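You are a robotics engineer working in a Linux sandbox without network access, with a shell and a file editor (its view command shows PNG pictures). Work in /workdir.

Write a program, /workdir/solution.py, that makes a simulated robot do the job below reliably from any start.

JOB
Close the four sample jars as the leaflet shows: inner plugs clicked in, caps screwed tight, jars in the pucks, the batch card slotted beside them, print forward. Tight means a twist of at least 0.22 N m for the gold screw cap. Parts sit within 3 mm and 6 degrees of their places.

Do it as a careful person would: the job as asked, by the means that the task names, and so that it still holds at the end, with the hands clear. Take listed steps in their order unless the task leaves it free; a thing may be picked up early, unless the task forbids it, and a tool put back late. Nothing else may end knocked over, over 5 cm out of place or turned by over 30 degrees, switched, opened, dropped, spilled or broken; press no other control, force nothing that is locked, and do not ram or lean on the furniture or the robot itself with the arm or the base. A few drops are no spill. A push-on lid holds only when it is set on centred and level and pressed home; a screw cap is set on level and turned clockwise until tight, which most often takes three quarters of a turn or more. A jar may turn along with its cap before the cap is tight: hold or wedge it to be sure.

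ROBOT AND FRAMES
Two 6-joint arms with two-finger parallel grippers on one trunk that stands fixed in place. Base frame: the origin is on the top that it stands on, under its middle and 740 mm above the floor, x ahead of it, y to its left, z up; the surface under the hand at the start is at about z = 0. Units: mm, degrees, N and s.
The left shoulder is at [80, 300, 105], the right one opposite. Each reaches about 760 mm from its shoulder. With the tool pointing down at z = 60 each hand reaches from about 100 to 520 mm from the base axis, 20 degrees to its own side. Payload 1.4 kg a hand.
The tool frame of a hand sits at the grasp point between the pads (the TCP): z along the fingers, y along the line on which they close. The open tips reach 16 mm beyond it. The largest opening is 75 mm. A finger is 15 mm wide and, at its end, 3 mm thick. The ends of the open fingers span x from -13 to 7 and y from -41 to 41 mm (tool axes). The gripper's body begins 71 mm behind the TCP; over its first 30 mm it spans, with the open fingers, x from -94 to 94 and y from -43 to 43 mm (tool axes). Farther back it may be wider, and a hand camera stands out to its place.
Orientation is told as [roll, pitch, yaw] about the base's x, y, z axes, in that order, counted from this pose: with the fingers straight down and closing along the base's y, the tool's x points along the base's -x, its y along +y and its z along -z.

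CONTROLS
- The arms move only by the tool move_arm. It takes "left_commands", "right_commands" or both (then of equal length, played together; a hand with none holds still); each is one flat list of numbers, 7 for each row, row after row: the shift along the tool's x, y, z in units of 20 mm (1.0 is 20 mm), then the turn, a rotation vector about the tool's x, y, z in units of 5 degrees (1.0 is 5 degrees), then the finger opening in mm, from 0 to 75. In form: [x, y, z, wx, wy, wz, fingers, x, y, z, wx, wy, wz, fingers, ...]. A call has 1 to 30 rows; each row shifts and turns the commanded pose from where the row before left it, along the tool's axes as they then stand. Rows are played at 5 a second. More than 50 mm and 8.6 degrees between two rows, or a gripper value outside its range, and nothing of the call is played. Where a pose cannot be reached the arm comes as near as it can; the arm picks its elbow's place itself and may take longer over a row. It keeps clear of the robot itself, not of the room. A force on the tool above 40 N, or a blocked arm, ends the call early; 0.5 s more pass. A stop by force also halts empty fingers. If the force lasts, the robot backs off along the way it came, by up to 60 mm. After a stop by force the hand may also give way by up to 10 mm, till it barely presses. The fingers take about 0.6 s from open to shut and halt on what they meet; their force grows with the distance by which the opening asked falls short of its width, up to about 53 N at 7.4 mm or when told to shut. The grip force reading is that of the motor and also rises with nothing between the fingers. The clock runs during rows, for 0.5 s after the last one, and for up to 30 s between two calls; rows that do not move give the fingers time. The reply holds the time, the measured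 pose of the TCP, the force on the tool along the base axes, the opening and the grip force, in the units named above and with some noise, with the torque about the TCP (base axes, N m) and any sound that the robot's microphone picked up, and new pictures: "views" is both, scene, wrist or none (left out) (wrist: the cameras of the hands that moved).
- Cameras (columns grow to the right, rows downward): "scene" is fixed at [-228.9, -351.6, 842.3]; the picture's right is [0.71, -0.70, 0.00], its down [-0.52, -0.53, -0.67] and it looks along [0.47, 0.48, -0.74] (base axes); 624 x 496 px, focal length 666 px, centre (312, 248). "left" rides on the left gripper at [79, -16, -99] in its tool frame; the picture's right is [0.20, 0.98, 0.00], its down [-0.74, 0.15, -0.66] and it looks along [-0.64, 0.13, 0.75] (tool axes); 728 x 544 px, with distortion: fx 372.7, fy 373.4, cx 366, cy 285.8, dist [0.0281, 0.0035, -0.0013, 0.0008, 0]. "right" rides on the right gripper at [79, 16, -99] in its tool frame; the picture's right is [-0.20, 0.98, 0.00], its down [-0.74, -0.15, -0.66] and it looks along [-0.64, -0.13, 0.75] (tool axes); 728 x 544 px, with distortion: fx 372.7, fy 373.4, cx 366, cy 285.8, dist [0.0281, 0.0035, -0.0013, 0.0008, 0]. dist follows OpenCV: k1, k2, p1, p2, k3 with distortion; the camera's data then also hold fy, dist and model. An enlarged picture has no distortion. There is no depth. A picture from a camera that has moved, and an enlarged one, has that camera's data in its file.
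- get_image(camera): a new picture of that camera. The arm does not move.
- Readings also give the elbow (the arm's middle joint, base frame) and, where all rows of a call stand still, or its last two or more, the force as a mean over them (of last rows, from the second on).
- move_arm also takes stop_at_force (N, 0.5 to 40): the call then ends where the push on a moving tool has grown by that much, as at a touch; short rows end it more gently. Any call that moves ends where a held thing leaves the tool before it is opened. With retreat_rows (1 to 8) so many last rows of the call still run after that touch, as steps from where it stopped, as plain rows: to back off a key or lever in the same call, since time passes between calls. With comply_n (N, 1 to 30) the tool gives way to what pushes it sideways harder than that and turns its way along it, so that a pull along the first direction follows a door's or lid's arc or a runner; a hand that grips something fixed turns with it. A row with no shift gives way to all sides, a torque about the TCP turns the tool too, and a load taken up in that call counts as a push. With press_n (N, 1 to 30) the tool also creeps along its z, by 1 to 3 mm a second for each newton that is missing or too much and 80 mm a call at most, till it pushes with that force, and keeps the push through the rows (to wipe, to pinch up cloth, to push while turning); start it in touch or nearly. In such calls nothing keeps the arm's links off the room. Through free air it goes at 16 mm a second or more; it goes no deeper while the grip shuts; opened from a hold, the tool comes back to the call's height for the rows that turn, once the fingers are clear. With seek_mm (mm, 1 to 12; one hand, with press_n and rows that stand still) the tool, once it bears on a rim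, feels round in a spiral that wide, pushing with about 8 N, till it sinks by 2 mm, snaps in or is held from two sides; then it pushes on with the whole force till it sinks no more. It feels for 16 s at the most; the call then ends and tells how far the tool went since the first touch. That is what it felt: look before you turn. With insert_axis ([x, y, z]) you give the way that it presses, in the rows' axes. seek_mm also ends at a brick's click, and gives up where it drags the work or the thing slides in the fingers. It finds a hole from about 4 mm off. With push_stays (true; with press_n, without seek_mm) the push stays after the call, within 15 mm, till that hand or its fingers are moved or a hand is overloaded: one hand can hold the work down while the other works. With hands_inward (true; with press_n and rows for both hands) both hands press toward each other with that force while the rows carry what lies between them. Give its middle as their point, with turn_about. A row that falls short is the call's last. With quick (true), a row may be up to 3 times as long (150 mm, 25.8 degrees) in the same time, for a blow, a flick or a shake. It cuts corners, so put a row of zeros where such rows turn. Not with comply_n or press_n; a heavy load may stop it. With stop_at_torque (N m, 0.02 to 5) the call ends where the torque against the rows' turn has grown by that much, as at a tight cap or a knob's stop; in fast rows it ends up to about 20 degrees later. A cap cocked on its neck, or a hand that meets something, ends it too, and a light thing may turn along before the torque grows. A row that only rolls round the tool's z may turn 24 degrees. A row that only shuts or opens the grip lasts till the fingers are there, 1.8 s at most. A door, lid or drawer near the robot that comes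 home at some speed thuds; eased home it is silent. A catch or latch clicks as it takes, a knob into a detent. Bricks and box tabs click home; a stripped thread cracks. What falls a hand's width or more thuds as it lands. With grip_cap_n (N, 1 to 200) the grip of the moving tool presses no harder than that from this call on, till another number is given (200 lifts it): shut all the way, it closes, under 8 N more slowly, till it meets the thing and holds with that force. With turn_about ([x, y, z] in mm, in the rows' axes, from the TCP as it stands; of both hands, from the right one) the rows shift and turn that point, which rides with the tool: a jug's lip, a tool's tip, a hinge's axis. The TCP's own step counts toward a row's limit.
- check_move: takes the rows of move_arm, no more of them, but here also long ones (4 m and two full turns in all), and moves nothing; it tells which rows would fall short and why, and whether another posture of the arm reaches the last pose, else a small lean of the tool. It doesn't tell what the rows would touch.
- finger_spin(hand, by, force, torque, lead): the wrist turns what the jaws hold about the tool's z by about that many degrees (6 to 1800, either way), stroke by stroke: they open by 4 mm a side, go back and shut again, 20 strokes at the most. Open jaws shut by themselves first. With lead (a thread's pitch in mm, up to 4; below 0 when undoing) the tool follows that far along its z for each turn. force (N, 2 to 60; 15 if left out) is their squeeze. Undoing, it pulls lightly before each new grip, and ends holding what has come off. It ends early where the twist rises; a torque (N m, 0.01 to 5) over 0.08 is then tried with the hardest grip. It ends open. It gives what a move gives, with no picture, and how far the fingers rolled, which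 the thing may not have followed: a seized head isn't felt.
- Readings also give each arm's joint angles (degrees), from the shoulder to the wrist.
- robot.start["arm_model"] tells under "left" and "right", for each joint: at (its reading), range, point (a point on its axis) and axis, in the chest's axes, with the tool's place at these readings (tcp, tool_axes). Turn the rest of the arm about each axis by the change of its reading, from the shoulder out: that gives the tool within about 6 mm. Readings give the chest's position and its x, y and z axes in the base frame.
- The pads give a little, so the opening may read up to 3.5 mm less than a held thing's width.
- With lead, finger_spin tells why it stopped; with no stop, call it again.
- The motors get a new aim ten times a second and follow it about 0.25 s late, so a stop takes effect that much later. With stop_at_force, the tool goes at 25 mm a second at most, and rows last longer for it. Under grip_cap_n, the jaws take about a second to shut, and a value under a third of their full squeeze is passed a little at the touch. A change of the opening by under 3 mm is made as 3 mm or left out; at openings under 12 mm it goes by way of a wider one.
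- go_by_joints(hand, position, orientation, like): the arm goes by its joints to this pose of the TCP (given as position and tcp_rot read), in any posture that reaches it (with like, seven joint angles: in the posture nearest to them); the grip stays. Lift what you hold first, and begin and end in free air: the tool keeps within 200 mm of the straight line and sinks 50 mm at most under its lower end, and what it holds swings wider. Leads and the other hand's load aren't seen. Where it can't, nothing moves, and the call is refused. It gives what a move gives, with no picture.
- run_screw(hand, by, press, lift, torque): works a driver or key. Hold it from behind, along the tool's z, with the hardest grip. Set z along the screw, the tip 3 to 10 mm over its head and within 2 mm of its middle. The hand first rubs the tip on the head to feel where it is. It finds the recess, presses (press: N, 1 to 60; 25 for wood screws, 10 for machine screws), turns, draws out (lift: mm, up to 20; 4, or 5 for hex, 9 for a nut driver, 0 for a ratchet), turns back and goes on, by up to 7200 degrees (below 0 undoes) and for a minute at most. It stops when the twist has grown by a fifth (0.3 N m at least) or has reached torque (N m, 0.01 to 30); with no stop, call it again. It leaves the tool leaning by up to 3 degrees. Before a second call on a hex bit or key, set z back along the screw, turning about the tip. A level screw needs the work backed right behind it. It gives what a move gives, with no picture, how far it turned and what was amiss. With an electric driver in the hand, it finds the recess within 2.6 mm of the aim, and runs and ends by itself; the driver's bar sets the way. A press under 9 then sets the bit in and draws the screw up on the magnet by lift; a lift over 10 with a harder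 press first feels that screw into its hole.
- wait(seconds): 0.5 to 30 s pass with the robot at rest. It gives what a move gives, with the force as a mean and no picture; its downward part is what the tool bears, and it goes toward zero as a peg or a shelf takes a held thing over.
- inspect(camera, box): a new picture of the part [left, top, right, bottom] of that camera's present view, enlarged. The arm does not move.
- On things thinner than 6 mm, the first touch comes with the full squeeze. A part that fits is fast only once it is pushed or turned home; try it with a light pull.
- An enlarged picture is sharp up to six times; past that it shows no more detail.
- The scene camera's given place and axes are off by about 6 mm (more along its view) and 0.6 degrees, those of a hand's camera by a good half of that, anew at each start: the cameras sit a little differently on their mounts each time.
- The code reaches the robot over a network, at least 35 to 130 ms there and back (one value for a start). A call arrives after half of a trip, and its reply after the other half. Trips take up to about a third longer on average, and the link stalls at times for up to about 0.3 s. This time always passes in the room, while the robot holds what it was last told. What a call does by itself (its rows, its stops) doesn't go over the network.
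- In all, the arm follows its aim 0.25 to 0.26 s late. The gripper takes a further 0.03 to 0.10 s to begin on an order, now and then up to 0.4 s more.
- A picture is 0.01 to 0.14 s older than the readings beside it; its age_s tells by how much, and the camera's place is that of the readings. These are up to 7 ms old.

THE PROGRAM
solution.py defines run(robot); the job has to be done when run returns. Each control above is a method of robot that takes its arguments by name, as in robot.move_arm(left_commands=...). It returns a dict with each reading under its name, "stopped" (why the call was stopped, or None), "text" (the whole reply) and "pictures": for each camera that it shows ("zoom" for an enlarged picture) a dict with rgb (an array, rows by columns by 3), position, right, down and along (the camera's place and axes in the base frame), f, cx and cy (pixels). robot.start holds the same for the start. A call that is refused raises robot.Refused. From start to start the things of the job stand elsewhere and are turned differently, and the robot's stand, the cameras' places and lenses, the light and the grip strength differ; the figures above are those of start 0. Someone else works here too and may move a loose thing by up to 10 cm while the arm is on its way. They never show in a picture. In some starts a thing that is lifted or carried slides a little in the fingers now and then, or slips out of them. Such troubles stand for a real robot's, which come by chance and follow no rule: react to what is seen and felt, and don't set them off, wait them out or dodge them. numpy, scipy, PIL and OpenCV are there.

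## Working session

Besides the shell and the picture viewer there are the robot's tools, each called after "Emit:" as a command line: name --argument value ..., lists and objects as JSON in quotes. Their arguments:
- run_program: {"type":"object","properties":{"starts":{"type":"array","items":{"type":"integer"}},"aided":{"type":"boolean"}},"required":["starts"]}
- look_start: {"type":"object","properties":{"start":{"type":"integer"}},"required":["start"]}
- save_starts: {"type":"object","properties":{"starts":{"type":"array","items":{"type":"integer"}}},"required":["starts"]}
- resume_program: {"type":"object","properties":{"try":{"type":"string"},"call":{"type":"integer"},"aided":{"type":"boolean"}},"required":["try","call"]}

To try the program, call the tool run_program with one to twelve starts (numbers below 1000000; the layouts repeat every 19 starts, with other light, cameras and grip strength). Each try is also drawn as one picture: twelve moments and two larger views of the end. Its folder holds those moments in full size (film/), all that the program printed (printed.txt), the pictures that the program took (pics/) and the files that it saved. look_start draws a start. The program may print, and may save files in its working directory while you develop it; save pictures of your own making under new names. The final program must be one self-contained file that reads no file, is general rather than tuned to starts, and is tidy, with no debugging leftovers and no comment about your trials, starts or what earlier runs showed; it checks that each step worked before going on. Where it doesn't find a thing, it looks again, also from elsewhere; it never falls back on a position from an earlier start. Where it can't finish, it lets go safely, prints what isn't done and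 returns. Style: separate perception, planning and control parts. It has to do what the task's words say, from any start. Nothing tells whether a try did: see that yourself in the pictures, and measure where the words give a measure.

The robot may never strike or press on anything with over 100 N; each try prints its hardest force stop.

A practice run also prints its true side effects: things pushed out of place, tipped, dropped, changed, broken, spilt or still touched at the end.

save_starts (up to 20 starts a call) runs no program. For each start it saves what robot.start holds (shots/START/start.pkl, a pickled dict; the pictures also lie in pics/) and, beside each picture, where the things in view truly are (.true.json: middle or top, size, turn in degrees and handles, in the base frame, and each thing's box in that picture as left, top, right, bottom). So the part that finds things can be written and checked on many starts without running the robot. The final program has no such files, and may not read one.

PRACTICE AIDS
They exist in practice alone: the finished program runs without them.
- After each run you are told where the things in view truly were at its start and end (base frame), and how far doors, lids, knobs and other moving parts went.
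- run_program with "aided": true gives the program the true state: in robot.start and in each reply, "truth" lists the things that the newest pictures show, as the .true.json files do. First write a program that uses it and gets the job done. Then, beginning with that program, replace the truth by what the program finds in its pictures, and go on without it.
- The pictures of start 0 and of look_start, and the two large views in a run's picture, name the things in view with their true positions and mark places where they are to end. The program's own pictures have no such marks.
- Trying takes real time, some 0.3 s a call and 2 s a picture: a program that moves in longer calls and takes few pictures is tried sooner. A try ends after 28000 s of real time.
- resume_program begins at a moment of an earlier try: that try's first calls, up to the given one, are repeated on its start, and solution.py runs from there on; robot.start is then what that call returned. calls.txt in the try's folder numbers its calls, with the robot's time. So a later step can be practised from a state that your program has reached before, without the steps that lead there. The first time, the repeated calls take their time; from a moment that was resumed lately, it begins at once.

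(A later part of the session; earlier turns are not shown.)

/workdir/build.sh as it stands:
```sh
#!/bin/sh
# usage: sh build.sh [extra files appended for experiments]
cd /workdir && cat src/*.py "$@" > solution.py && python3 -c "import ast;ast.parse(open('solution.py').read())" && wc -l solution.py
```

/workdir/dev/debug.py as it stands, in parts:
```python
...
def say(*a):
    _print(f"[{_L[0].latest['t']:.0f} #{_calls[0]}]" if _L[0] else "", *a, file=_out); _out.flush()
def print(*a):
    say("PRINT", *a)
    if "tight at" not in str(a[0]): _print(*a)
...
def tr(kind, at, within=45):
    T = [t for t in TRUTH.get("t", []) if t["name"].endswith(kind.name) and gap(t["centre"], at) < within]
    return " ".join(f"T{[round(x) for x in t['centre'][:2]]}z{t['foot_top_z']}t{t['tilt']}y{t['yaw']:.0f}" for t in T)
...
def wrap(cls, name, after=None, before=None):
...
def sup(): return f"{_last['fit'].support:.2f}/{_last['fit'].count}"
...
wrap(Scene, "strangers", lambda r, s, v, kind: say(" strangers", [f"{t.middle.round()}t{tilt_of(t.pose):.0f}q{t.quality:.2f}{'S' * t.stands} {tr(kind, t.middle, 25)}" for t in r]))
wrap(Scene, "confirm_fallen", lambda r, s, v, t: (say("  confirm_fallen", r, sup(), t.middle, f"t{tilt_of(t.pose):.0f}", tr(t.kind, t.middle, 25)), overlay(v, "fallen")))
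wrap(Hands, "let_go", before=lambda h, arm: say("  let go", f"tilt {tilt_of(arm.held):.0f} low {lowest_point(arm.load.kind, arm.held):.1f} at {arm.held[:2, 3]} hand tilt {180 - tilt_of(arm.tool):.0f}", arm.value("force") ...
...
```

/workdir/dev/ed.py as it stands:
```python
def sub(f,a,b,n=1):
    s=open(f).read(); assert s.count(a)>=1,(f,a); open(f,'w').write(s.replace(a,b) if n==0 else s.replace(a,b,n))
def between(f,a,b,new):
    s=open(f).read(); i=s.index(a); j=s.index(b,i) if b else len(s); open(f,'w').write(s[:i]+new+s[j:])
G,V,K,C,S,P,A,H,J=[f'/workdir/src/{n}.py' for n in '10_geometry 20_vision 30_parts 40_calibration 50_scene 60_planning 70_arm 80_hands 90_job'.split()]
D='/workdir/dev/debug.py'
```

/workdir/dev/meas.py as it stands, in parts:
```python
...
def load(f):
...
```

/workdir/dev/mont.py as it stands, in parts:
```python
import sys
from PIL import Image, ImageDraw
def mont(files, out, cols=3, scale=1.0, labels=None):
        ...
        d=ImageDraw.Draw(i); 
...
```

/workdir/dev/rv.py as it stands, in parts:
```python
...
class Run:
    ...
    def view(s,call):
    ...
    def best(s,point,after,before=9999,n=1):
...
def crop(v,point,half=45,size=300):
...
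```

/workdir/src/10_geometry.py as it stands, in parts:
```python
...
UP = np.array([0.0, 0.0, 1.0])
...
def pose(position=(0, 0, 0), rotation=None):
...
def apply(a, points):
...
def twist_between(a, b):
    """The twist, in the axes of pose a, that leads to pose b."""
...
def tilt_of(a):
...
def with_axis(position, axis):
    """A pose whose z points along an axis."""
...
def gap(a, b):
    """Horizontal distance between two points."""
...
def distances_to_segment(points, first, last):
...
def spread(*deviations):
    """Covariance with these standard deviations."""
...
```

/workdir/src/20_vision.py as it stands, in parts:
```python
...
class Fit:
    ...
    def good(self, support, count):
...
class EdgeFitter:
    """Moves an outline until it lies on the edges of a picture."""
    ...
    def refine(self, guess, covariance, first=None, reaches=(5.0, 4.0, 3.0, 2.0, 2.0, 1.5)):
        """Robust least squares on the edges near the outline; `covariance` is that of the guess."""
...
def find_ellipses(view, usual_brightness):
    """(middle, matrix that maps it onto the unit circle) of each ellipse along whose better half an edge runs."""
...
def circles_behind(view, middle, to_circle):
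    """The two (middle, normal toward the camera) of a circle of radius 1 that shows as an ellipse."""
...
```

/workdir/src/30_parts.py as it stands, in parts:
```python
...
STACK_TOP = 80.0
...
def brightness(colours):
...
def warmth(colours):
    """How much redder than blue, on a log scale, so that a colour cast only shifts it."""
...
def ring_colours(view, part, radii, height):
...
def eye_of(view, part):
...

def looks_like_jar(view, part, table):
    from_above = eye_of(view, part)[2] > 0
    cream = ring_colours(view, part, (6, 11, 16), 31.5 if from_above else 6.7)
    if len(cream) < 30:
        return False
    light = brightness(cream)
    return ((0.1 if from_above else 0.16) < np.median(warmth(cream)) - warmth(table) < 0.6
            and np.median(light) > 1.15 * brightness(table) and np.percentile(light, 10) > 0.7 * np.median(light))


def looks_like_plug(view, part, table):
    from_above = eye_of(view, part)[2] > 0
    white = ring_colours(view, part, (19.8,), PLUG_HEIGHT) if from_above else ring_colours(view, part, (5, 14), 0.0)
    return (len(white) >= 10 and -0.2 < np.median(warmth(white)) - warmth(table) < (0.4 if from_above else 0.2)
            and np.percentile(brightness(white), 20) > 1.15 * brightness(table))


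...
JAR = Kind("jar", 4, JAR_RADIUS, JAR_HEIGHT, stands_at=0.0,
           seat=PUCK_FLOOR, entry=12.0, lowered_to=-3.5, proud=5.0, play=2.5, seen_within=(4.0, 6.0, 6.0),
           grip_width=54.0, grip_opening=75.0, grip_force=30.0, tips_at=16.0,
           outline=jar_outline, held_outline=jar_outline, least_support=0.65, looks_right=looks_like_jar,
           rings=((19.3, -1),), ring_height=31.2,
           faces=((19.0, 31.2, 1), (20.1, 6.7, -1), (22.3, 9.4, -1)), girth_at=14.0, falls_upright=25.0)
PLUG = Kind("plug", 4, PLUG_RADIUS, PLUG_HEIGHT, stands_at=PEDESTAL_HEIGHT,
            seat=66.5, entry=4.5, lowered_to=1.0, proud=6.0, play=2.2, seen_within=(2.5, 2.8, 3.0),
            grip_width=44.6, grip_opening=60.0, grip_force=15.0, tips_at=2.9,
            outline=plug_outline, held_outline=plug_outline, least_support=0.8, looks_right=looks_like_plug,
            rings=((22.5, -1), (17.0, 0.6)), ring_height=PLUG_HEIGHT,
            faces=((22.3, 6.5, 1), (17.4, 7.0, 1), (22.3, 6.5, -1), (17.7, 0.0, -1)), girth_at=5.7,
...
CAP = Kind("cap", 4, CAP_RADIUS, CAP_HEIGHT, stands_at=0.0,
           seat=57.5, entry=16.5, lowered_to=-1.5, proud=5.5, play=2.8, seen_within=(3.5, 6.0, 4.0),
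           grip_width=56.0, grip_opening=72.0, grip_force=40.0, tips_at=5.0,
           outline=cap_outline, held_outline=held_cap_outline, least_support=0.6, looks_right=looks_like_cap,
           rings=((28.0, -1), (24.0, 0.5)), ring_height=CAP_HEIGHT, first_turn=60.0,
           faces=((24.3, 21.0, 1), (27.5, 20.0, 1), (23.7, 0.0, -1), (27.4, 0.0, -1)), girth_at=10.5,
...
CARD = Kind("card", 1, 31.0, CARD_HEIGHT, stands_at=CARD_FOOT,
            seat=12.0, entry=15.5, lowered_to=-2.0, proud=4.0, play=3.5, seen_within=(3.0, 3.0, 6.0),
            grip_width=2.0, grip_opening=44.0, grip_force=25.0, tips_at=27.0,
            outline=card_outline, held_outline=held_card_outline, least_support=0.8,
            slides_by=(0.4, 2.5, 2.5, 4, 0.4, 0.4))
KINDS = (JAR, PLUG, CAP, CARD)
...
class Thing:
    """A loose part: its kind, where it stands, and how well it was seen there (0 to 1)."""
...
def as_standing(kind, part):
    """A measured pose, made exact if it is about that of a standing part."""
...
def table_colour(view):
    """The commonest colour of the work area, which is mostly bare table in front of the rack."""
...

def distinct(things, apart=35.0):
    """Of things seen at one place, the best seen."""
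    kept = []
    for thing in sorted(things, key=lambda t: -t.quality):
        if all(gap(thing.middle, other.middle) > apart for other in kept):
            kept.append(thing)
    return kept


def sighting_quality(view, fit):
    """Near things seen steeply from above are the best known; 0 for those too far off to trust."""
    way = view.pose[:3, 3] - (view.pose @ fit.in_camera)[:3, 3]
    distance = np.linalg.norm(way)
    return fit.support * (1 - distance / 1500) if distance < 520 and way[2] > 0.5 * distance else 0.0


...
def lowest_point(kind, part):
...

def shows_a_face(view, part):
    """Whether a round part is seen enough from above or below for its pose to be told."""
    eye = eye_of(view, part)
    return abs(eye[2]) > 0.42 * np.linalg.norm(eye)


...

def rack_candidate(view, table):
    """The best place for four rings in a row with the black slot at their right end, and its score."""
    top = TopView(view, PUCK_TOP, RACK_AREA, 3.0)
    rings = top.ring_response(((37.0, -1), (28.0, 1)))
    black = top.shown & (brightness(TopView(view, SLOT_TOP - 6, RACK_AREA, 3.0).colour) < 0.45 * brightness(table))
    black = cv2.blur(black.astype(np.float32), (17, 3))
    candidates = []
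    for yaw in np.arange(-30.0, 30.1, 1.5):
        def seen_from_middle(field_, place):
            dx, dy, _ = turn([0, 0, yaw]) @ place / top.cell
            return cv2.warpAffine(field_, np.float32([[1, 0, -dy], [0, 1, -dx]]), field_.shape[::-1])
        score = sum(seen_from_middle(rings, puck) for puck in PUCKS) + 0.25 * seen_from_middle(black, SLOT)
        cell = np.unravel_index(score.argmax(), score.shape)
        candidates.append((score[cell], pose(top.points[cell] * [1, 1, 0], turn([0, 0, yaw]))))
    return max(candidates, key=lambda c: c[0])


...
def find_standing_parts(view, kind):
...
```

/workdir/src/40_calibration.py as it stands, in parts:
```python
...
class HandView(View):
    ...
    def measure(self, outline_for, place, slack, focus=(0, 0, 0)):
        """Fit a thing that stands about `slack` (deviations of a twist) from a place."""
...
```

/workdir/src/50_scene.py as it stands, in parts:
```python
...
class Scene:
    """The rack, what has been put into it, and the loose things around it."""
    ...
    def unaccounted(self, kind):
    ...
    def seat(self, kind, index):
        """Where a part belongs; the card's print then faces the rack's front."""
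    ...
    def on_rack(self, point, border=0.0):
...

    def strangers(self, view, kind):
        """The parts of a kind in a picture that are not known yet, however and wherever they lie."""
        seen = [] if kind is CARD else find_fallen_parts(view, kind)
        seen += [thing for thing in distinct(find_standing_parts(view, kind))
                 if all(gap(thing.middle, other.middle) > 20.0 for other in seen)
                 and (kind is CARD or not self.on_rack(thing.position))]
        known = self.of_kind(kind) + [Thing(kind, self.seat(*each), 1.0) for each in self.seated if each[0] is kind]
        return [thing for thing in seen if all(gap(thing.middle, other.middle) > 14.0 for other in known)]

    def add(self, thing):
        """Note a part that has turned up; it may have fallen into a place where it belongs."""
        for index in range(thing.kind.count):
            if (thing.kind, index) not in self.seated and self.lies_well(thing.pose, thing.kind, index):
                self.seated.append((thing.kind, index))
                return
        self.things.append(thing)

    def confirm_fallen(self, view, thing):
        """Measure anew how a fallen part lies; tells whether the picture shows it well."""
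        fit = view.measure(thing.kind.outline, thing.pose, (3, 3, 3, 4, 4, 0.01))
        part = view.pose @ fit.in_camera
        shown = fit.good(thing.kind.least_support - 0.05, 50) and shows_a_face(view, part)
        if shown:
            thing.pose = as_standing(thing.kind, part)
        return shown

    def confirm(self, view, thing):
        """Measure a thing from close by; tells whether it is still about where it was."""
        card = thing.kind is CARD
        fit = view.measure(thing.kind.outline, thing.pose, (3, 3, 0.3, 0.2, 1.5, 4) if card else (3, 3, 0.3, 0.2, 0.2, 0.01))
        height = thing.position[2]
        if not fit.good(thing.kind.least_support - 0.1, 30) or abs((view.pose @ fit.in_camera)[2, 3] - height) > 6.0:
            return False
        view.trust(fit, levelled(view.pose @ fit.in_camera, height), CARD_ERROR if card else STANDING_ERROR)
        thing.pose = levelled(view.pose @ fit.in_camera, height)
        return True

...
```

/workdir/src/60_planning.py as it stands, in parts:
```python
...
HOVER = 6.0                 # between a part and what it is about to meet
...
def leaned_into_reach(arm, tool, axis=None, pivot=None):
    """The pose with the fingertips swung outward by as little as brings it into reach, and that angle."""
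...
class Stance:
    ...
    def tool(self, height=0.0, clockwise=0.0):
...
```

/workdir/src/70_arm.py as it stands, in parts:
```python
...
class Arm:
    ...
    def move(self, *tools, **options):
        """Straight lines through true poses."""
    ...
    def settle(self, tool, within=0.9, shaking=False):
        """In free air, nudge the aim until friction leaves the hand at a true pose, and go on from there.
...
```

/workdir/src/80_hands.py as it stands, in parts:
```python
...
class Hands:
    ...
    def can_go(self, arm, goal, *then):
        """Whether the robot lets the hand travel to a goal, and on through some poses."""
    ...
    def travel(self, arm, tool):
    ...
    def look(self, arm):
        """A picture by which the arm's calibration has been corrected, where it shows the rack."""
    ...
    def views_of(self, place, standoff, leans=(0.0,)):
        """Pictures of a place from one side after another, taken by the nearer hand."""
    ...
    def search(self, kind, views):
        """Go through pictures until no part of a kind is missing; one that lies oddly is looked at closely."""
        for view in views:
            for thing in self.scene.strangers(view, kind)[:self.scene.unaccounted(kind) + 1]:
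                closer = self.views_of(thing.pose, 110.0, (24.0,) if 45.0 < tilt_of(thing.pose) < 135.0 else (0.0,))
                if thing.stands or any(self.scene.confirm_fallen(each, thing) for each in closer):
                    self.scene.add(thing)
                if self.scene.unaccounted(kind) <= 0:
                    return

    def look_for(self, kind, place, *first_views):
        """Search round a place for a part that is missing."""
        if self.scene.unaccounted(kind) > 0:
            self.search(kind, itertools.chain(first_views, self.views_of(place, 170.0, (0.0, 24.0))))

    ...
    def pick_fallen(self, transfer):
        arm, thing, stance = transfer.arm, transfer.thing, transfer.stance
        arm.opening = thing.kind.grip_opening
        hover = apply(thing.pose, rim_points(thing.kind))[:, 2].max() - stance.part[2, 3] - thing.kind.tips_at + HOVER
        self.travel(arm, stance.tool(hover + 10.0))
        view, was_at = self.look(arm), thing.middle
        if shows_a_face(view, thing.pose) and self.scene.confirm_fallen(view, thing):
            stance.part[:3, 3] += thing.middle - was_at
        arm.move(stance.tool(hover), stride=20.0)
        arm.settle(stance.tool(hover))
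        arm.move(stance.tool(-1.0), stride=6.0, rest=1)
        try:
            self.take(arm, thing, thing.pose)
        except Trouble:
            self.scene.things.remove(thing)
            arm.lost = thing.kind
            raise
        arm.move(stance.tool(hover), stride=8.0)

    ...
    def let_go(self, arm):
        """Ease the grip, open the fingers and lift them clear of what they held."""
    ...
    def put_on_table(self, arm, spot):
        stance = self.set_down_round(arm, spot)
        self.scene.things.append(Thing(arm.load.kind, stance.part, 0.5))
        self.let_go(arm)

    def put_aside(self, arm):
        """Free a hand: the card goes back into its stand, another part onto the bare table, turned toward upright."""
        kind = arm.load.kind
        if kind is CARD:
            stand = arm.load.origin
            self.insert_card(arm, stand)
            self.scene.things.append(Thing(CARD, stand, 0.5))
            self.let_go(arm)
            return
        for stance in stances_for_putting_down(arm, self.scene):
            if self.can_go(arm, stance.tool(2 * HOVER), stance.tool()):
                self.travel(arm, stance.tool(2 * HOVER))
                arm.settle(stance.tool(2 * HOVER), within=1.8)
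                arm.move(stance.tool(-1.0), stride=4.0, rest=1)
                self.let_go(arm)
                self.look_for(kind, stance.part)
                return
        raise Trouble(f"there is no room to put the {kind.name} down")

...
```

```bash
cd /workdir/dev; cat rv.py t5.py lib.py
```

```text
# replay helper: rebuild the views of a run
from lib import *
class Run:
    def __init__(s,run):
        s.dir=glob.glob(f'/workdir/runs/{run}*')[0]+'/'
        s.start,s.LOG,s.VIEWS=pickle.load(open(s.dir+'log.pkl','rb'))[:3]
        pics=[p for p in sorted(glob.glob(s.dir+'pics/*.png'),key=lambda p:int(p.split('/')[-1].split('_')[0])) if not p.split('/')[-1].startswith('000')]
        s.pics=dict(zip([n+1 for n,l in enumerate(s.LOG) if l[0]=='get_image'],pics))
        s.kin={h:Kinematics(s.start,h) for h in('left','right')}
    def view(s,call):
        k=[v[0] for v in s.VIEWS].index(call); c,side,reading,tic,width,state,cov,load=s.VIEWS[k][:8]
        cal=Calibration(s.kin[side]); cal.state=state.copy(); cal.covariance=cov.copy(); cal.angles=s.kin[side].solve(reading)[0]
        v=HandView(loadpic(s.pics[call]),cal,reading,tic,width); v.load=load; v.side=side; v.call=call
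        v.truth=s.LOG[call-1][2].get('truth')
        return v
    def best(s,point,after,before=9999,n=1):
        out=[]
        for V in s.VIEWS:
            if after<=V[0]<=before and V[7] is None:
                v=s.view(V[0]); p=v.project(np.array(point,float))
                if v.shows(p,border=40): out.append((np.linalg.norm(v.pose[:3,3]-point),v))
        return [v for _,v in sorted(out,key=lambda a:a[0])[:n]]
def crop(v,point,half=45,size=300):
    p=v.project(np.array(point,float)); d=np.linalg.norm(v.pose[:3,3]-point); h=half*373/d
    M=np.float32([[size/2/h,0,size/2-p[0]*size/2/h],[0,size/2/h,size/2-p[1]*size/2/h]])
    return cv2.warpAffine(v.rgb,M,(size,size),flags=cv2.INTER_CUBIC)
from rv import *
cases=[('100',[127,318,21],133,200,'jar 180'),('100',[341,448,9],201,265,'plug 20'),('100',[273,474,18],201,400,'plug 22'),('100',[299,364,4],284,340,'plug 180'),('100',[281,175,11],356,380,'cap 180'),
('101',[271,420,4],187,400,'plug 180'),('101',[398,536,8],258,400,'plug 17'),('101',[54,87,28],358,400,'cap 90'),('102',[241,376,21],41,300,'jar 180'),('103',[243,-120,27],202,340,'jar 90'),('103',[285,-121,30],351,500,'cap 113'),
('104',[151,219,26],747,800,'cap 156'),('105',[302,428,12],206,400,'plug 0'),('106',[341,255,22],192,400,'plug 39'),('107',[195,415,8],294,400,'plug 168'),('103',[355,32,62],133,160,'jar 0')]
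KK={k.name:k for k in KINDS}
for s,p,a,b,l in cases:
    R=Run('050_start'+s); kind=KK[l.split()[0]]; print(s,l,p)
    for v in R.best(p,a,b,5):
        t0=time.time(); T=find_fallen_parts(v,kind)
        f=lambda t:f"{t.middle.round()} t{tilt_of(t.pose):.0f} q{t.quality:.2f}"
        print(f'   #{v.call} d{np.linalg.norm(v.pose[:3,3]-p):.0f} {time.time()-t0:.1f}s',[f"{(t.middle-p).round(1)} t{tilt_of(t.pose):.0f} q{t.quality:.2f}" for t in T if gap(t.middle,p)<25],'others',[f(t) for t in T if gap(t.middle,p)>=25 and tilt_of(t.pose)>8])
import glob,pickle,json,sys,time
sys.path.insert(0,'/workdir/dev')
for _f in sorted(glob.glob('/workdir/src/*.py')): exec(compile(open(_f).read(),_f,'exec'))
from mont import mont
from PIL import Image
def loadpic(f):
    d=json.load(open(f[:-4]+'.json')); d['rgb']=np.array(Image.open(f).convert('RGB')); return d
def rd(L,h): return pose(L[h+'_position'],Rotation.from_euler('xyz',L[h+'_tcp_rot'],degrees=True).as_matrix()@FINGERS_DOWN)
def dots(view,pix,k=1,im=None,col=(255,0,0),gain=1):
    if im is None: im=cv2.resize(np.clip(view.rgb*float(gain),0,255).astype(np.uint8),None,fx=k,fy=k,interpolation=cv2.INTER_CUBIC)
    for u,v in (np.reshape(pix,(-1,2))+.5)*k-.5:
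        if abs(u)<5e3 and abs(v)<5e3: cv2.circle(im,(int(u*16),int(v*16)),12,col,-1,cv2.LINE_AA,4)
    return im
def rays(view,uv):
    K=np.array([[view.focal[0],0,view.centre[0]],[0,view.focal[1],view.centre[1]],[0,0,1]])
    n=cv2.undistortPoints(np.array(uv,float).reshape(-1,1,2),K,view.distortion)[:,0]
    return np.c_[n,np.ones(len(n))]
np.set_printoptions(precision=2,suppress=True,linewidth=170)
```

```bash
cd /workdir/dev; cat > t8.py <<'EOF'
from rv import *
def hyps(view,kind,p):
    table, fitter = table_colour(view), EdgeFitter(view, kind.outline)
    circles = [circle for ellipse in find_ellipses(view, brightness(table)) for circle in circles_behind(view, *ellipse)]
    out=[]
    for (middle, normal), (radius, height, side) in itertools.product(circles, kind.faces):
        guess = with_axis(radius * middle, side * normal) @ pose(-height * UP); part = view.pose @ guess
        if gap(part[:3,3],p)>55: continue
        fit = fitter.refine(guess, spread(8, 8, 8, 8, 8, 0.01), reaches=(4.0, 3.0, 2.0, 2.0, 1.5)); q=view.pose@fit.in_camera
        out.append((fit.support,f"{fit.support:.2f}/{fit.count} {(apply(q,kind.height/2*UP)-p).round()} t{tilt_of(q):.0f} low{lowest_point(kind,q):.0f} face{int(shows_a_face(view,q))} col{int(kind.looks_right(view,part,table))}{int(kind.looks_right(view,q,table))} sq{sighting_quality(view,fit):.2f}"))
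    return [s for _,s in sorted(out,reverse=True)]
ims=[];labels=[]
for run,p,a,b,kind in (('051_start102',[317,357,27],44,240,JAR),('051_start103',[445,194,24],436,480,CAP)):
    R=Run(run)
    for v in R.best(p,a,b,9):
        H_=hyps(v,kind,np.array(p)); print(run,v.call,'elev %.0f'%math.degrees(math.asin((v.pose[2,3]-p[2])/np.linalg.norm(v.pose[:3,3]-p))),len(H_)); 
        for h in list(dict.fromkeys(H_))[:3]: print('      ',h)
        ims.append(crop(v,p,55,260)); labels.append(str(v.call))
mont(ims,'/workdir/v/a.png',6,1,labels)
EOF
python3 t8.py
```

```text
051_start102 113 elev 33 9
       0.93/133 [ 0. -2.  0.] t90 low0 face1 col00 sq0.78
       0.72/89 [  5.   3. -19.] t158 low-20 face1 col11 sq0.62
       0.58/72 [ 16.   8. -12.] t85 low-13 face1 col00 sq0.49
051_start102 229 elev 51 21
       0.94/135 [-1. -1.  1.] t90 low2 face1 col00 sq0.79
       0.68/86 [  4.   9. -10.] t90 low-9 face0 col00 sq0.57
       0.59/74 [-18.   2. -18.] t130 low-24 face0 col00 sq0.50
051_start102 226 elev 50 54
       0.96/137 [-1. -1.  0.] t90 low0 face1 col00 sq0.81
       0.89/126 [-0. -1.  0.] t90 low-0 face1 col00 sq0.74
       0.70/68 [ 37. -29.  70.] t67 low65 face1 col00 sq0.61
051_start102 60 elev 51 0
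051_start102 63 elev 51 0
051_start102 51 elev 59 0
051_start102 78 elev 63 52
       0.74/91 [ 9. -7. 91.] t180 low98 face1 col00 sq0.66
       0.73/89 [ 9. -7. 91.] t180 low97 face1 col00 sq0.65
       0.71/87 [ 9. -7. 91.] t180 low97 face1 col00 sq0.64
051_start102 232 elev 47 20
       0.70/87 [ -1. -14.  75.] t180 low81 face1 col00 sq0.00
       0.68/85 [  8. -22.  94.] t57 low87 face1 col00 sq0.00
       0.66/83 [ 19. -32.  84.] t54 low77 face0 col00 sq0.57
051_start102 111 elev 41 47
       0.94/135 [-1. -0.  0.] t90 low0 face1 col00 sq0.78
       0.90/129 [-1. -0.  0.] t90 low0 face1 col10 sq0.75
       0.79/87 [44. 24. 60.] t52 low53 face0 col00 sq0.00
051_start103 458 elev 46 0
051_start103 461 elev 46 73
       0.86/117 [-6.  4.  1.] t146 low1 face0 col11 sq0.74
       0.86/117 [-6.  4.  1.] t146 low0 face0 col11 sq0.74
       0.82/112 [-3.  8. -4.] t34 low-4 face0 col00 sq0.70
051_start103 464 elev 46 16
       0.99/135 [-6.  4. -0.] t147 low0 face1 col11 sq0.85
       0.74/101 [-2. -4. -7.] t145 low-7 face0 col11 sq0.63
       0.74/100 [ 7. -1.  9.] t80 low3 face1 col11 sq0.63
051_start103 446 elev 43 5
       0.63/55 [-24. -45. -32.] t179 low-19 face1 col00 sq0.53
       0.61/59 [-20. -43. -35.] t3 low-23 face1 col00 sq0.50
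       0.60/49 [-30. -47.  -6.] t71 low-12 face1 col00 sq0.50
051_start103 449 elev 41 53
       0.93/126 [-5.  3.  0.] t147 low1 face0 col11 sq0.77
       0.93/126 [-5.  3.  0.] t147 low1 face0 col11 sq0.76
       0.91/124 [-5.  3.  0.] t147 low1 face0 col11 sq0.75
051_start103 443 elev 41 30
       0.71/96 [ 10.  10. -30.] t85 low-35 face1 col00 sq0.57
       0.67/91 [-27.  16.  -9.] t179 low4 face1 col00 sq0.56
       0.66/90 [-27.  16.  -9.] t179 low4 face1 col00 sq0.55
051_start103 452 elev 55 38
       0.86/117 [-6.  3.  0.] t146 low0 face0 col11 sq0.70
       0.85/116 [-7.  3.  1.] t146 low1 face0 col11 sq0.70
       0.85/115 [-7.  3.  0.] t146 low1 face0 col11 sq0.69
051_start103 455 elev 51 18
       0.90/123 [-6.  2.  0.] t146 low-0 face0 col11 sq0.73
       0.76/104 [-3. -1. -5.] t34 low-6 face1 col00 sq0.61
       0.67/91 [ 11. -13. -24.] t36 low-25 face0 col00 sq0.52
051_start103 440 elev 53 68
       0.81/110 [  2.   1. -11.] t33 low-11 face0 col00 sq0.64
       0.80/109 [-1.  1. -7.] t34 low-7 face0 col00 sq0.64
       0.79/108 [-0.  1. -8.] t34 low-8 face0 col00 sq0.63
```

View /workdir/v/a.png

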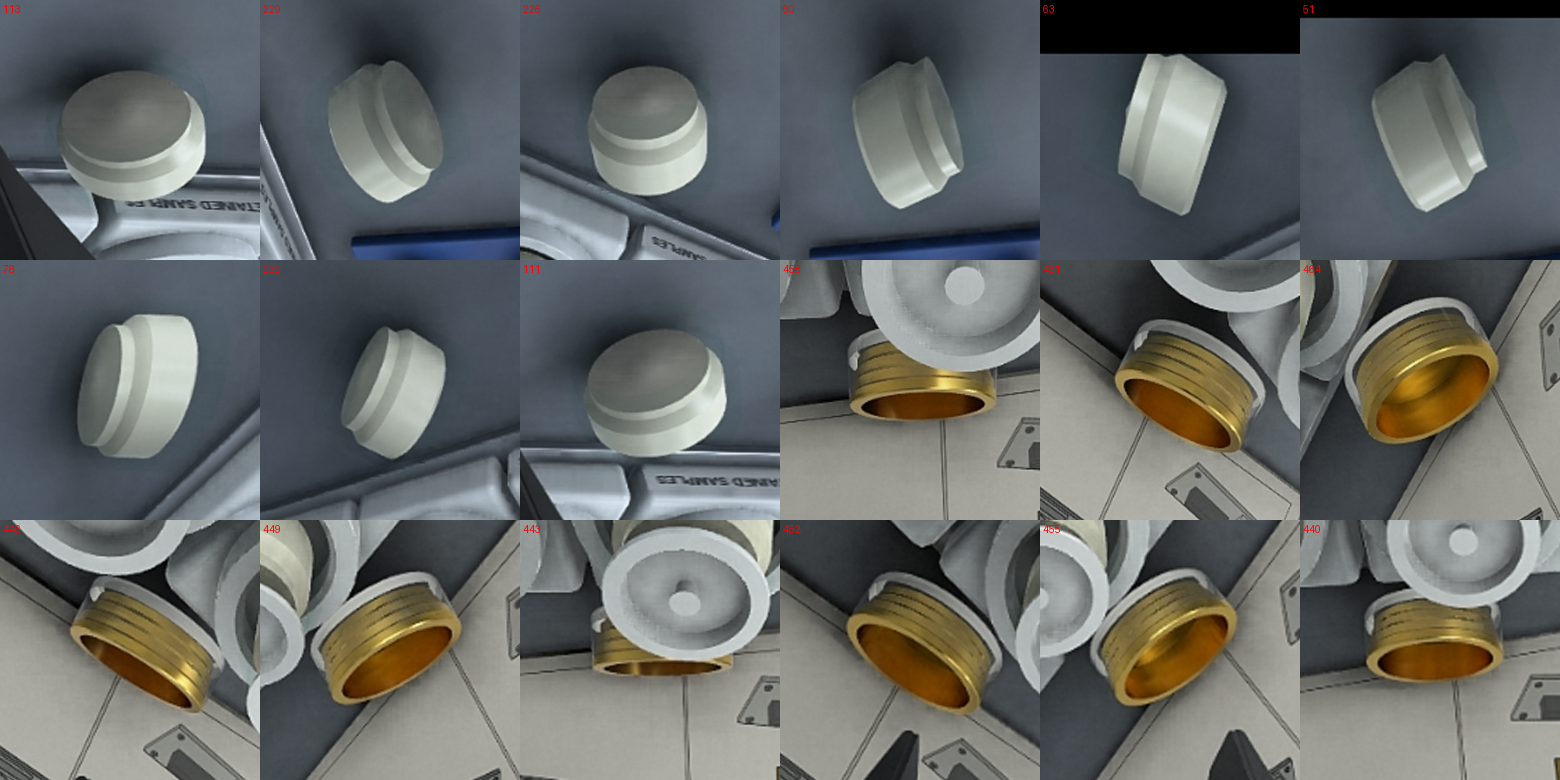

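```bash
cd /workdir/dev; cat > e1.py <<'EOF'
from ed import *
between(K,"def looks_like_jar","def looks_like_plug",'''def looks_like_jar(view, part, table):
    """The cream is warmer than the table, and lighter unless its face is turned from the light."""
    from_above = eye_of(view, part)[2] > 0
    cream = ring_colours(view, part, (6, 11, 16), 31.5 if from_above else 6.7)
    if len(cream) < 30:
        return False
    light, least = brightness(cream), 1.15 if abs(part[2, 2]) > 0.8 else 0.6
    return (0.1 < np.median(warmth(cream)) - warmth(table) < 0.6
            and np.median(light) > least * brightness(table) and np.percentile(light, 10) > 0.7 * np.median(light))


''')
between(K,"def shows_a_face","def rack_candidate",'''def bears_out(view, fit):
    """Whether a fit with all freedoms is close, and sees the part enough from above or below to tell its pose."""
    eye = eye_of(view, view.pose @ fit.in_camera)
    return fit.good(0.78, 70) and abs(eye[2]) > 0.25 * np.linalg.norm(eye)


def find_fallen_parts(view, kind):
    """Every reading of a picture as a round part of a kind that turns a face to the camera, however it lies."""
    table, fitter, things = table_colour(view), EdgeFitter(view, kind.outline), []
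    circles = [circle for ellipse in find_ellipses(view, brightness(table)) for circle in circles_behind(view, *ellipse)]
    for (middle, normal), (radius, height, side) in itertools.product(circles, kind.faces):
        guess = with_axis(radius * middle, side * normal) @ pose(-height * UP)
        part = view.pose @ guess
        if -25.0 < lowest_point(kind, part) < STACK_TOP + 25.0 and kind.looks_right(view, part, table):
            fit = fitter.refine(guess, spread(8, 8, 8, 8, 8, 0.01), reaches=(4.0, 3.0, 2.0, 2.0, 1.5))
            part = view.pose @ fit.in_camera
            if (bears_out(view, fit) and sighting_quality(view, fit) and kind.looks_right(view, part, table)
                    and -8.0 < lowest_point(kind, part) < STACK_TOP + 5.0):
                things.append(Thing(kind, as_standing(kind, part), sighting_quality(view, fit)))
    return things


''')
between(K,"def distinct(things","def sighting_quality",'''def distinct(things, apart=35.0, angle=181.0):
    """Of things seen at one place, with their axes within an angle, the best seen."""
    kept, least = [], math.cos(math.radians(min(angle, 180.0)))
    for thing in sorted(things, key=lambda t: -t.quality):
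        if all(gap(thing.middle, other.middle) > apart or thing.pose[:3, 2] @ other.pose[:3, 2] < least for other in kept):
            kept.append(thing)
    return kept


'''.replace("angle=181.0","angle=180.0").replace("min(angle, 180.0)","angle"))
between(S,"    def strangers","    def add(",'''    def strangers(self, view, kind):
        """Every reading of a picture as a part of a kind, except those in line with something known."""
        seen = [thing for thing in find_standing_parts(view, kind) if kind is CARD or not self.on_rack(thing.position)]
        seen += [] if kind is CARD else find_fallen_parts(view, kind)
        known = self.things + [Thing(kind, self.seat(*each), 1.0) for each in self.seated if each[0] is kind]
        middles, eye = np.reshape([thing.middle for thing in known], (-1, 3)), view.pose[:3, 3]
        return [thing for thing in seen if (distances_to_segment(middles, eye, 2 * thing.middle - eye) > 26.0).all()]

    def likeliest(self, views, first):
        """Of all readings of what lies about a first one, that which the pictures bear out best; None if they do not."""
        kind, best, most = first.kind, None, 0.25
        readings = [each for view in views for each in self.strangers(view, kind) if gap(each.middle, first.middle) < 45.0]
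        for reading in distinct([first, *readings], 6.0, 12.0)[:8]:
            fits = [(view, view.measure(kind.outline, reading.pose, (2, 2, 2, 2, 2, 0.01))) for view in views]
            fits = [(view, fit) for view, fit in fits if bears_out(view, fit)]
            evidence = sum(fit.support - 0.7 for _, fit in fits)
            if evidence > most:
                view, fit = max(fits, key=lambda each: each[1].count)
                best, most = Thing(kind, as_standing(kind, view.pose @ fit.in_camera), reading.quality), evidence
        return best

''')
between(S,"    def confirm_fallen","    def confirm(",'''    def confirm_fallen(self, view, thing):
        """Measure anew how a fallen part lies, if the picture shows it well."""
        fit = view.measure(thing.kind.outline, thing.pose, (2, 2, 2, 2, 2, 0.01))
        if bears_out(view, fit):
            thing.pose = view.pose @ fit.in_camera

''')
between(H,"            for thing in self.scene.strangers(view, kind)","    def look_for",'''            for thing in distinct(self.scene.strangers(view, kind))[:self.scene.unaccounted(kind) + 1]:
                if not thing.stands:
                    thing = self.scene.likeliest(list(self.views_of(thing.pose, 120.0, (6.0, 34.0))), thing)
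                if thing is not None:
                    self.scene.add(thing)
                if self.scene.unaccounted(kind) <= 0:
                    return

''')
between(H,"        view, was_at = self.look(arm), thing.middle","        arm.move(stance.tool(hover), stride=20.0)",'''        was_at = thing.middle
        self.scene.confirm_fallen(self.look(arm), thing)
        stance.part[:3, 3] += thing.middle - was_at
''')
between(H,"                self.travel(arm, stance.tool(2 * HOVER))\n","                self.let_go(arm)\n                self.look_for",'''                self.travel(arm, stance.tool(45.0))
                arm.move(stance.tool(2 * HOVER), stride=10.0, rest=1)
                if arm.tool[2, 3] < stance.tool(2 * HOVER)[2, 3] + 6.0:
                    arm.settle(stance.tool(2 * HOVER), within=1.8)
                    arm.move(stance.tool(-1.0), stride=4.0, rest=1)
''')
sub(H,"if self.can_go(arm, stance.tool(2 * HOVER), stance.tool()):\n                self.travel(arm, stance.tool(45.0))","over = leaned_into_reach(arm, stance.tool(45.0))[0]\n            if self.can_go(arm, over, stance.tool()):\n                self.travel(arm, over)")
sub(D,'''wrap(Scene, "confirm_fallen", lambda r, s, v, t: (say("  confirm_fallen", r, sup(),''','''wrap(Scene, "likeliest", lambda r, s, vs, t: say("  likeliest of", len(vs), "views for", t.middle, f"t{tilt_of(t.pose):.0f} ->", r and f"{r.middle} t{tilt_of(r.pose):.0f} {tr(r.kind, r.middle, 30)}"))
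wrap(Scene, "confirm_fallen", lambda r, s, v, t: (say("  confirm_fallen", sup(),''')
EOF
python3 e1.py; grep -n "shows_a_face" ../src/*; cat > t9.py <<'EOF'
from rv import *
KK={k.name:k for k in KINDS}
def scene_at(R,call):
    snaps=pickle.load(open(R.dir+'log.pkl','rb'))[3]; s=snaps[max(k for k in snaps if k<=call)][1]
    sc=Scene(); sc.rack=s['rack']; sc.things=[Thing(KK[k],p,q) for k,p,q in s['things']]; sc.seated=[(KK[k],i) for k,i in s['seated']]; return sc
for run,p,a,b,kind in (('051_start102',[317,357,27],222,234,JAR),('051_start103',[440,197,24],436,466,CAP),('051_start103',[375,47,51],130,165,JAR),('051_start100',[242,309,4],185,201,PLUG),('051_start101',[260,164,11],526,536,CAP),('051_start102',[255,-78,40],283,325,JAR),('051_start103',[365,40,75],810,825,CAP)):
    R=Run(run); sc=scene_at(R,a); views=R.best(p,a,b,6); print(run,kind.name,p,[v.call for v in views])
    first=None
    for v in views:
        t0=time.time(); S_=distinct(sc.strangers(v,kind)); print('   ',v.call,f'{time.time()-t0:.1f}s',[f"{t.middle.round()}t{tilt_of(t.pose):.0f}q{t.quality:.2f}" for t in S_])
        first=first or next((t for t in S_ if gap(t.middle,p)<40),None)
    if first:
        t0=time.time(); r=sc.likeliest(views,first); print('  ->',r and (r.middle,tilt_of(r.pose)),f'{time.time()-t0:.1f}s')
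EOF
python3 t9.py
```

```text
051_start102 jar [317, 357, 27] [229, 226, 232, 223]
    229 2.5s ['[316. 356.  28.]t90q0.79']
    226 3.6s ['[316. 356.  27.]t90q0.81']
    232 4.4s []
    223 4.4s []
  -> (array([316.3 , 355.57,  27.28]), 89.91173600189069) 9.0s
051_start103 cap [440, 197, 24] [458, 461, 464, 446, 449, 443]
    458 0.6s []
    461 2.5s ['[439. 198.  25.]t146q0.74']
    464 1.9s ['[439. 198.  24.]t147q0.85']
    446 1.2s []
    449 1.7s ['[440. 197.  24.]t147q0.77']
    443 1.3s []
  -> (array([438.98, 197.52,  23.79]), 146.57511636568293) 10.5s
051_start103 jar [375, 47, 51] [162, 163, 142, 135, 158, 138]
    162 1.5s ['[369.  55.  64.]t148q0.69']
    163 3.1s ['[371.  49.  56.]t158q0.74']
    142 2.4s ['[375.  46.  61.]t169q0.88']
    135 1.9s ['[371.  49.  58.]t153q0.71']
    158 3.5s ['[375.  46.  51.]t0q0.75']
    138 3.5s []
  -> (array([374.95,  45.76,  60.72]), 168.50061551208344) 19.2s
051_start100 plug [242, 309, 4] [197, 191, 194, 200]
    197 2.1s ['[243. 309.   4.]t0q0.84']
    191 2.8s ['[242. 309.   4.]t0q0.83']
    194 2.8s ['[242. 308.   4.]t0q0.83']
    200 3.7s ['[243. 309.   3.]t0q0.81']
  -> (array([242.6 , 309.13,   3.5 ]), 0.0) 13.6s
051_start101 cap [260, 164, 11] [535, 532]
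    535 2.2s ['[262. 164.  10.]t0q0.69']
    532 3.0s ['[261. 164.  10.]t0q0.77']
  -> (array([261.03, 164.3 ,  10.5 ]), 0.0) 2.9s
051_start102 jar [255, -78, 40] [325, 290, 286, 321, 301, 318]
    325 1.2s []
    290 2.6s []
    286 1.7s []
    321 0.8s []
    301 1.7s []
    318 2.9s []
051_start103 cap [365, 40, 75] [824, 817, 820, 813]
    824 3.0s []
    817 1.4s []
    820 1.9s []
    813 1.1s []
```

```bash
cd /workdir/dev; cat > t10.py <<'EOF'
exec(open('t9.py').read().split("for run,p")[0])
R=Run('051_start103'); sc=scene_at(R,130); p=[375,47,51]; views=R.best(p,130,165,8); kind=JAR
wrong=[t for t in sc.strangers(R.view(142),kind)]; wrong=distinct(wrong)[0]
for v in views:
    e=eye_of(v,sc.seat(kind,2))
    f=[v.measure(kind.outline,q,(2,2,2,2,2,.01)) for q in (sc.seat(kind,2),wrong.pose)]
    print(v.call,e.round(),[f"{x.support:.2f}/{x.count} {twist_between(q,v.pose@x.in_camera).round(1)}" for x,q in zip(f,(sc.seat(kind,2),wrong.pose))])
mont([crop(v,p,50,260) for v in views],'/workdir/v/a.png',4,1,[str(v.call) for v in views])
EOF
python3 t10.py
```

```text
162 [-88.  52. 200.] ['0.91/130 [ 0.3  1.1 -0.1  0.3 -0.1  0. ]', '0.31/39 [ 4.7 -2.3  6.8  1.6 -0.  -0. ]']
163 [-89.  51. 200.] ['0.89/127 [-0.5  0.1 -0.1  0.2 -0.1 -0. ]', '0.39/48 [ 7.6 -8.9 -2.3 -0.4  6.9  0. ]']
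142 [ 16. -12. 227.] ['0.92/133 [-0.9 -0.9  0.4  0.4 -0.   0. ]', '1.00/72 [ 0.   0.  -0.1  0.2 -0.  -0. ]']
135 [-110.   66.  223.] ['0.88/126 [ 0.6 -1.  -0.1  0.1  0.1 -0. ]', '0.47/59 [  8.4 -10.2  -3.5   0.6   4.4  -0.1]']
158 [-112.   67.  228.] ['0.92/133 [-1.3 -0.5  0.  -0.   0.1 -0.1]', '0.46/57 [  9.2 -11.5  -1.5  -4.6   0.9  -0.1]']
138 [-116.   72.  234.] ['0.89/129 [0.9 0.2 0.2 0.1 0.1 0. ]', '0.36/45 [ 7.4 -6.9  1.2 -3.8  2.9 -0. ]']
```

```bash
cd /workdir/dev; cat > e1.py <<'EOF'
from ed import *
between(S,"        kind, best, most = first.kind, None, 0.25","    def add(",'''        kind, readings = first.kind, [first]
        for view in views:
            near = [thing for thing in self.strangers(view, kind) if gap(thing.middle, first.middle) < 45.0]
            readings += distinct(near, 6.0, 12.0)[:3]
        best, most = None, 33.0
        for reading in distinct(readings, 6.0, 12.0):
            fits = [(view, view.measure(kind.outline, reading.pose, (2, 2, 2, 2, 2, 0.01))) for view in views]
            fits = [(view, fit) for view, fit in fits if bears_out(view, fit)]
            evidence = sum(fit.count * (1 - 0.7 / fit.support) for _, fit in fits)
            if evidence > most:
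                view, fit = max(fits, key=lambda each: each[1].count)
                best, most = Thing(kind, as_standing(kind, view.pose @ fit.in_camera), reading.quality), evidence
        return best

''')
EOF
python3 e1.py; python3 t9.py | grep -E "^051|->"; cd ..; sh build.sh dev/debug.py dev/x_drop.py
```

```text
051_start102 jar [317, 357, 27] [229, 226, 232, 223]
  -> (array([316.3 , 355.57,  27.28]), 89.91173600189069) 12.9s
051_start103 cap [440, 197, 24] [458, 461, 464, 446, 449, 443]
  -> (array([438.98, 197.52,  23.79]), 146.57511636568293) 8.9s
051_start103 jar [375, 47, 51] [162, 163, 142, 135, 158, 138]
  -> None 12.7s
051_start100 plug [242, 309, 4] [197, 191, 194, 200]
  -> (array([242.6 , 309.13,   3.5 ]), 0.0) 10.1s
051_start101 cap [260, 164, 11] [535, 532]
  -> (array([261.03, 164.3 ,  10.5 ]), 0.0) 2.8s
051_start102 jar [255, -78, 40] [325, 290, 286, 321, 301, 318]
051_start103 cap [365, 40, 75] [824, 817, 820, 813]
2439 solution.py
```

```bash
cd /workdir/dev; cat > t10.py <<'EOF'
exec(open('t9.py').read().split("for run,p")[0])
R=Run('051_start103'); sc=scene_at(R,130); p=[375,47,51]; views=R.best(p,130,165,6); kind=JAR
for v in views:
    T=distinct(sc.strangers(v,kind),6.,12.)
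    print(v.call,[f"{t.middle.round()}t{tilt_of(t.pose):.0f}q{t.quality:.2f}" for t in T])
    for t in T:
        if tilt_of(t.pose)<20: print([f"{x.support:.2f}/{x.count}" for x in [w.measure(kind.outline,t.pose,(2,2,2,2,2,.01)) for w in views]])
EOF
python3 t10.py
```

```text
162 ['[369.  55.  64.]t148q0.69']
163 ['[371.  49.  56.]t158q0.74', '[368.  54.  64.]t148q0.69']
142 ['[375.  46.  61.]t169q0.88', '[378.  44.  73.]t3q0.79', '[378.  44.  62.]t175q0.75']
['0.56/80', '0.52/74', '0.90/133', '0.59/85', '0.55/79', '0.52/75']
135 ['[371.  49.  58.]t153q0.71']
158 ['[375.  46.  51.]t0q0.75']
['0.90/129', '0.90/128', '0.93/134', '0.88/127', '0.91/131', '0.88/126']
138 []
```

```bash
cd /workdir/dev; cat > e1.py <<'EOF'
from ed import *
between(K,"def distinct(things","def sighting_quality",'''def at_one_place(a, b):
    return gap(a.middle, b.middle) < 35.0


def in_one_pose(a, b):
    return np.linalg.norm(a.middle - b.middle) < 6.0 and a.pose[:3, 2] @ b.pose[:3, 2] > 0.98


def distinct(things, alike=at_one_place):
    """Of things that are alike, the best seen."""
    kept = []
    for thing in sorted(things, key=lambda t: -t.quality):
        if not any(alike(thing, other) for other in kept):
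            kept.append(thing)
    return kept


''')
sub(S,"distinct(near, 6.0, 12.0)","distinct(near, in_one_pose)")
sub(S,"distinct(readings, 6.0, 12.0)","distinct(readings, in_one_pose)")
EOF
python3 e1.py; python3 t9.py | grep -E "^051|->"; cd ..; sh build.sh dev/debug.py dev/x_drop.py
```

```text
051_start102 jar [317, 357, 27] [229, 226, 232, 223]
  -> (array([316.3 , 355.57,  27.28]), 89.91173600189069) 5.5s
051_start103 cap [440, 197, 24] [458, 461, 464, 446, 449, 443]
  -> (array([438.98, 197.52,  23.79]), 146.57511636568293) 6.0s
051_start103 jar [375, 47, 51] [162, 163, 142, 135, 158, 138]
  -> (array([375.27,  45.71,  51.02]), 0.29467755710521115) 11.8s
051_start100 plug [242, 309, 4] [197, 191, 194, 200]
  -> (array([242.6 , 309.13,   3.5 ]), 0.0) 6.9s
051_start101 cap [260, 164, 11] [535, 532]
  -> (array([261.03, 164.3 ,  10.5 ]), 0.0) 2.9s
051_start102 jar [255, -78, 40] [325, 290, 286, 321, 301, 318]
051_start103 cap [365, 40, 75] [824, 817, 820, 813]
2447 solution.py
```

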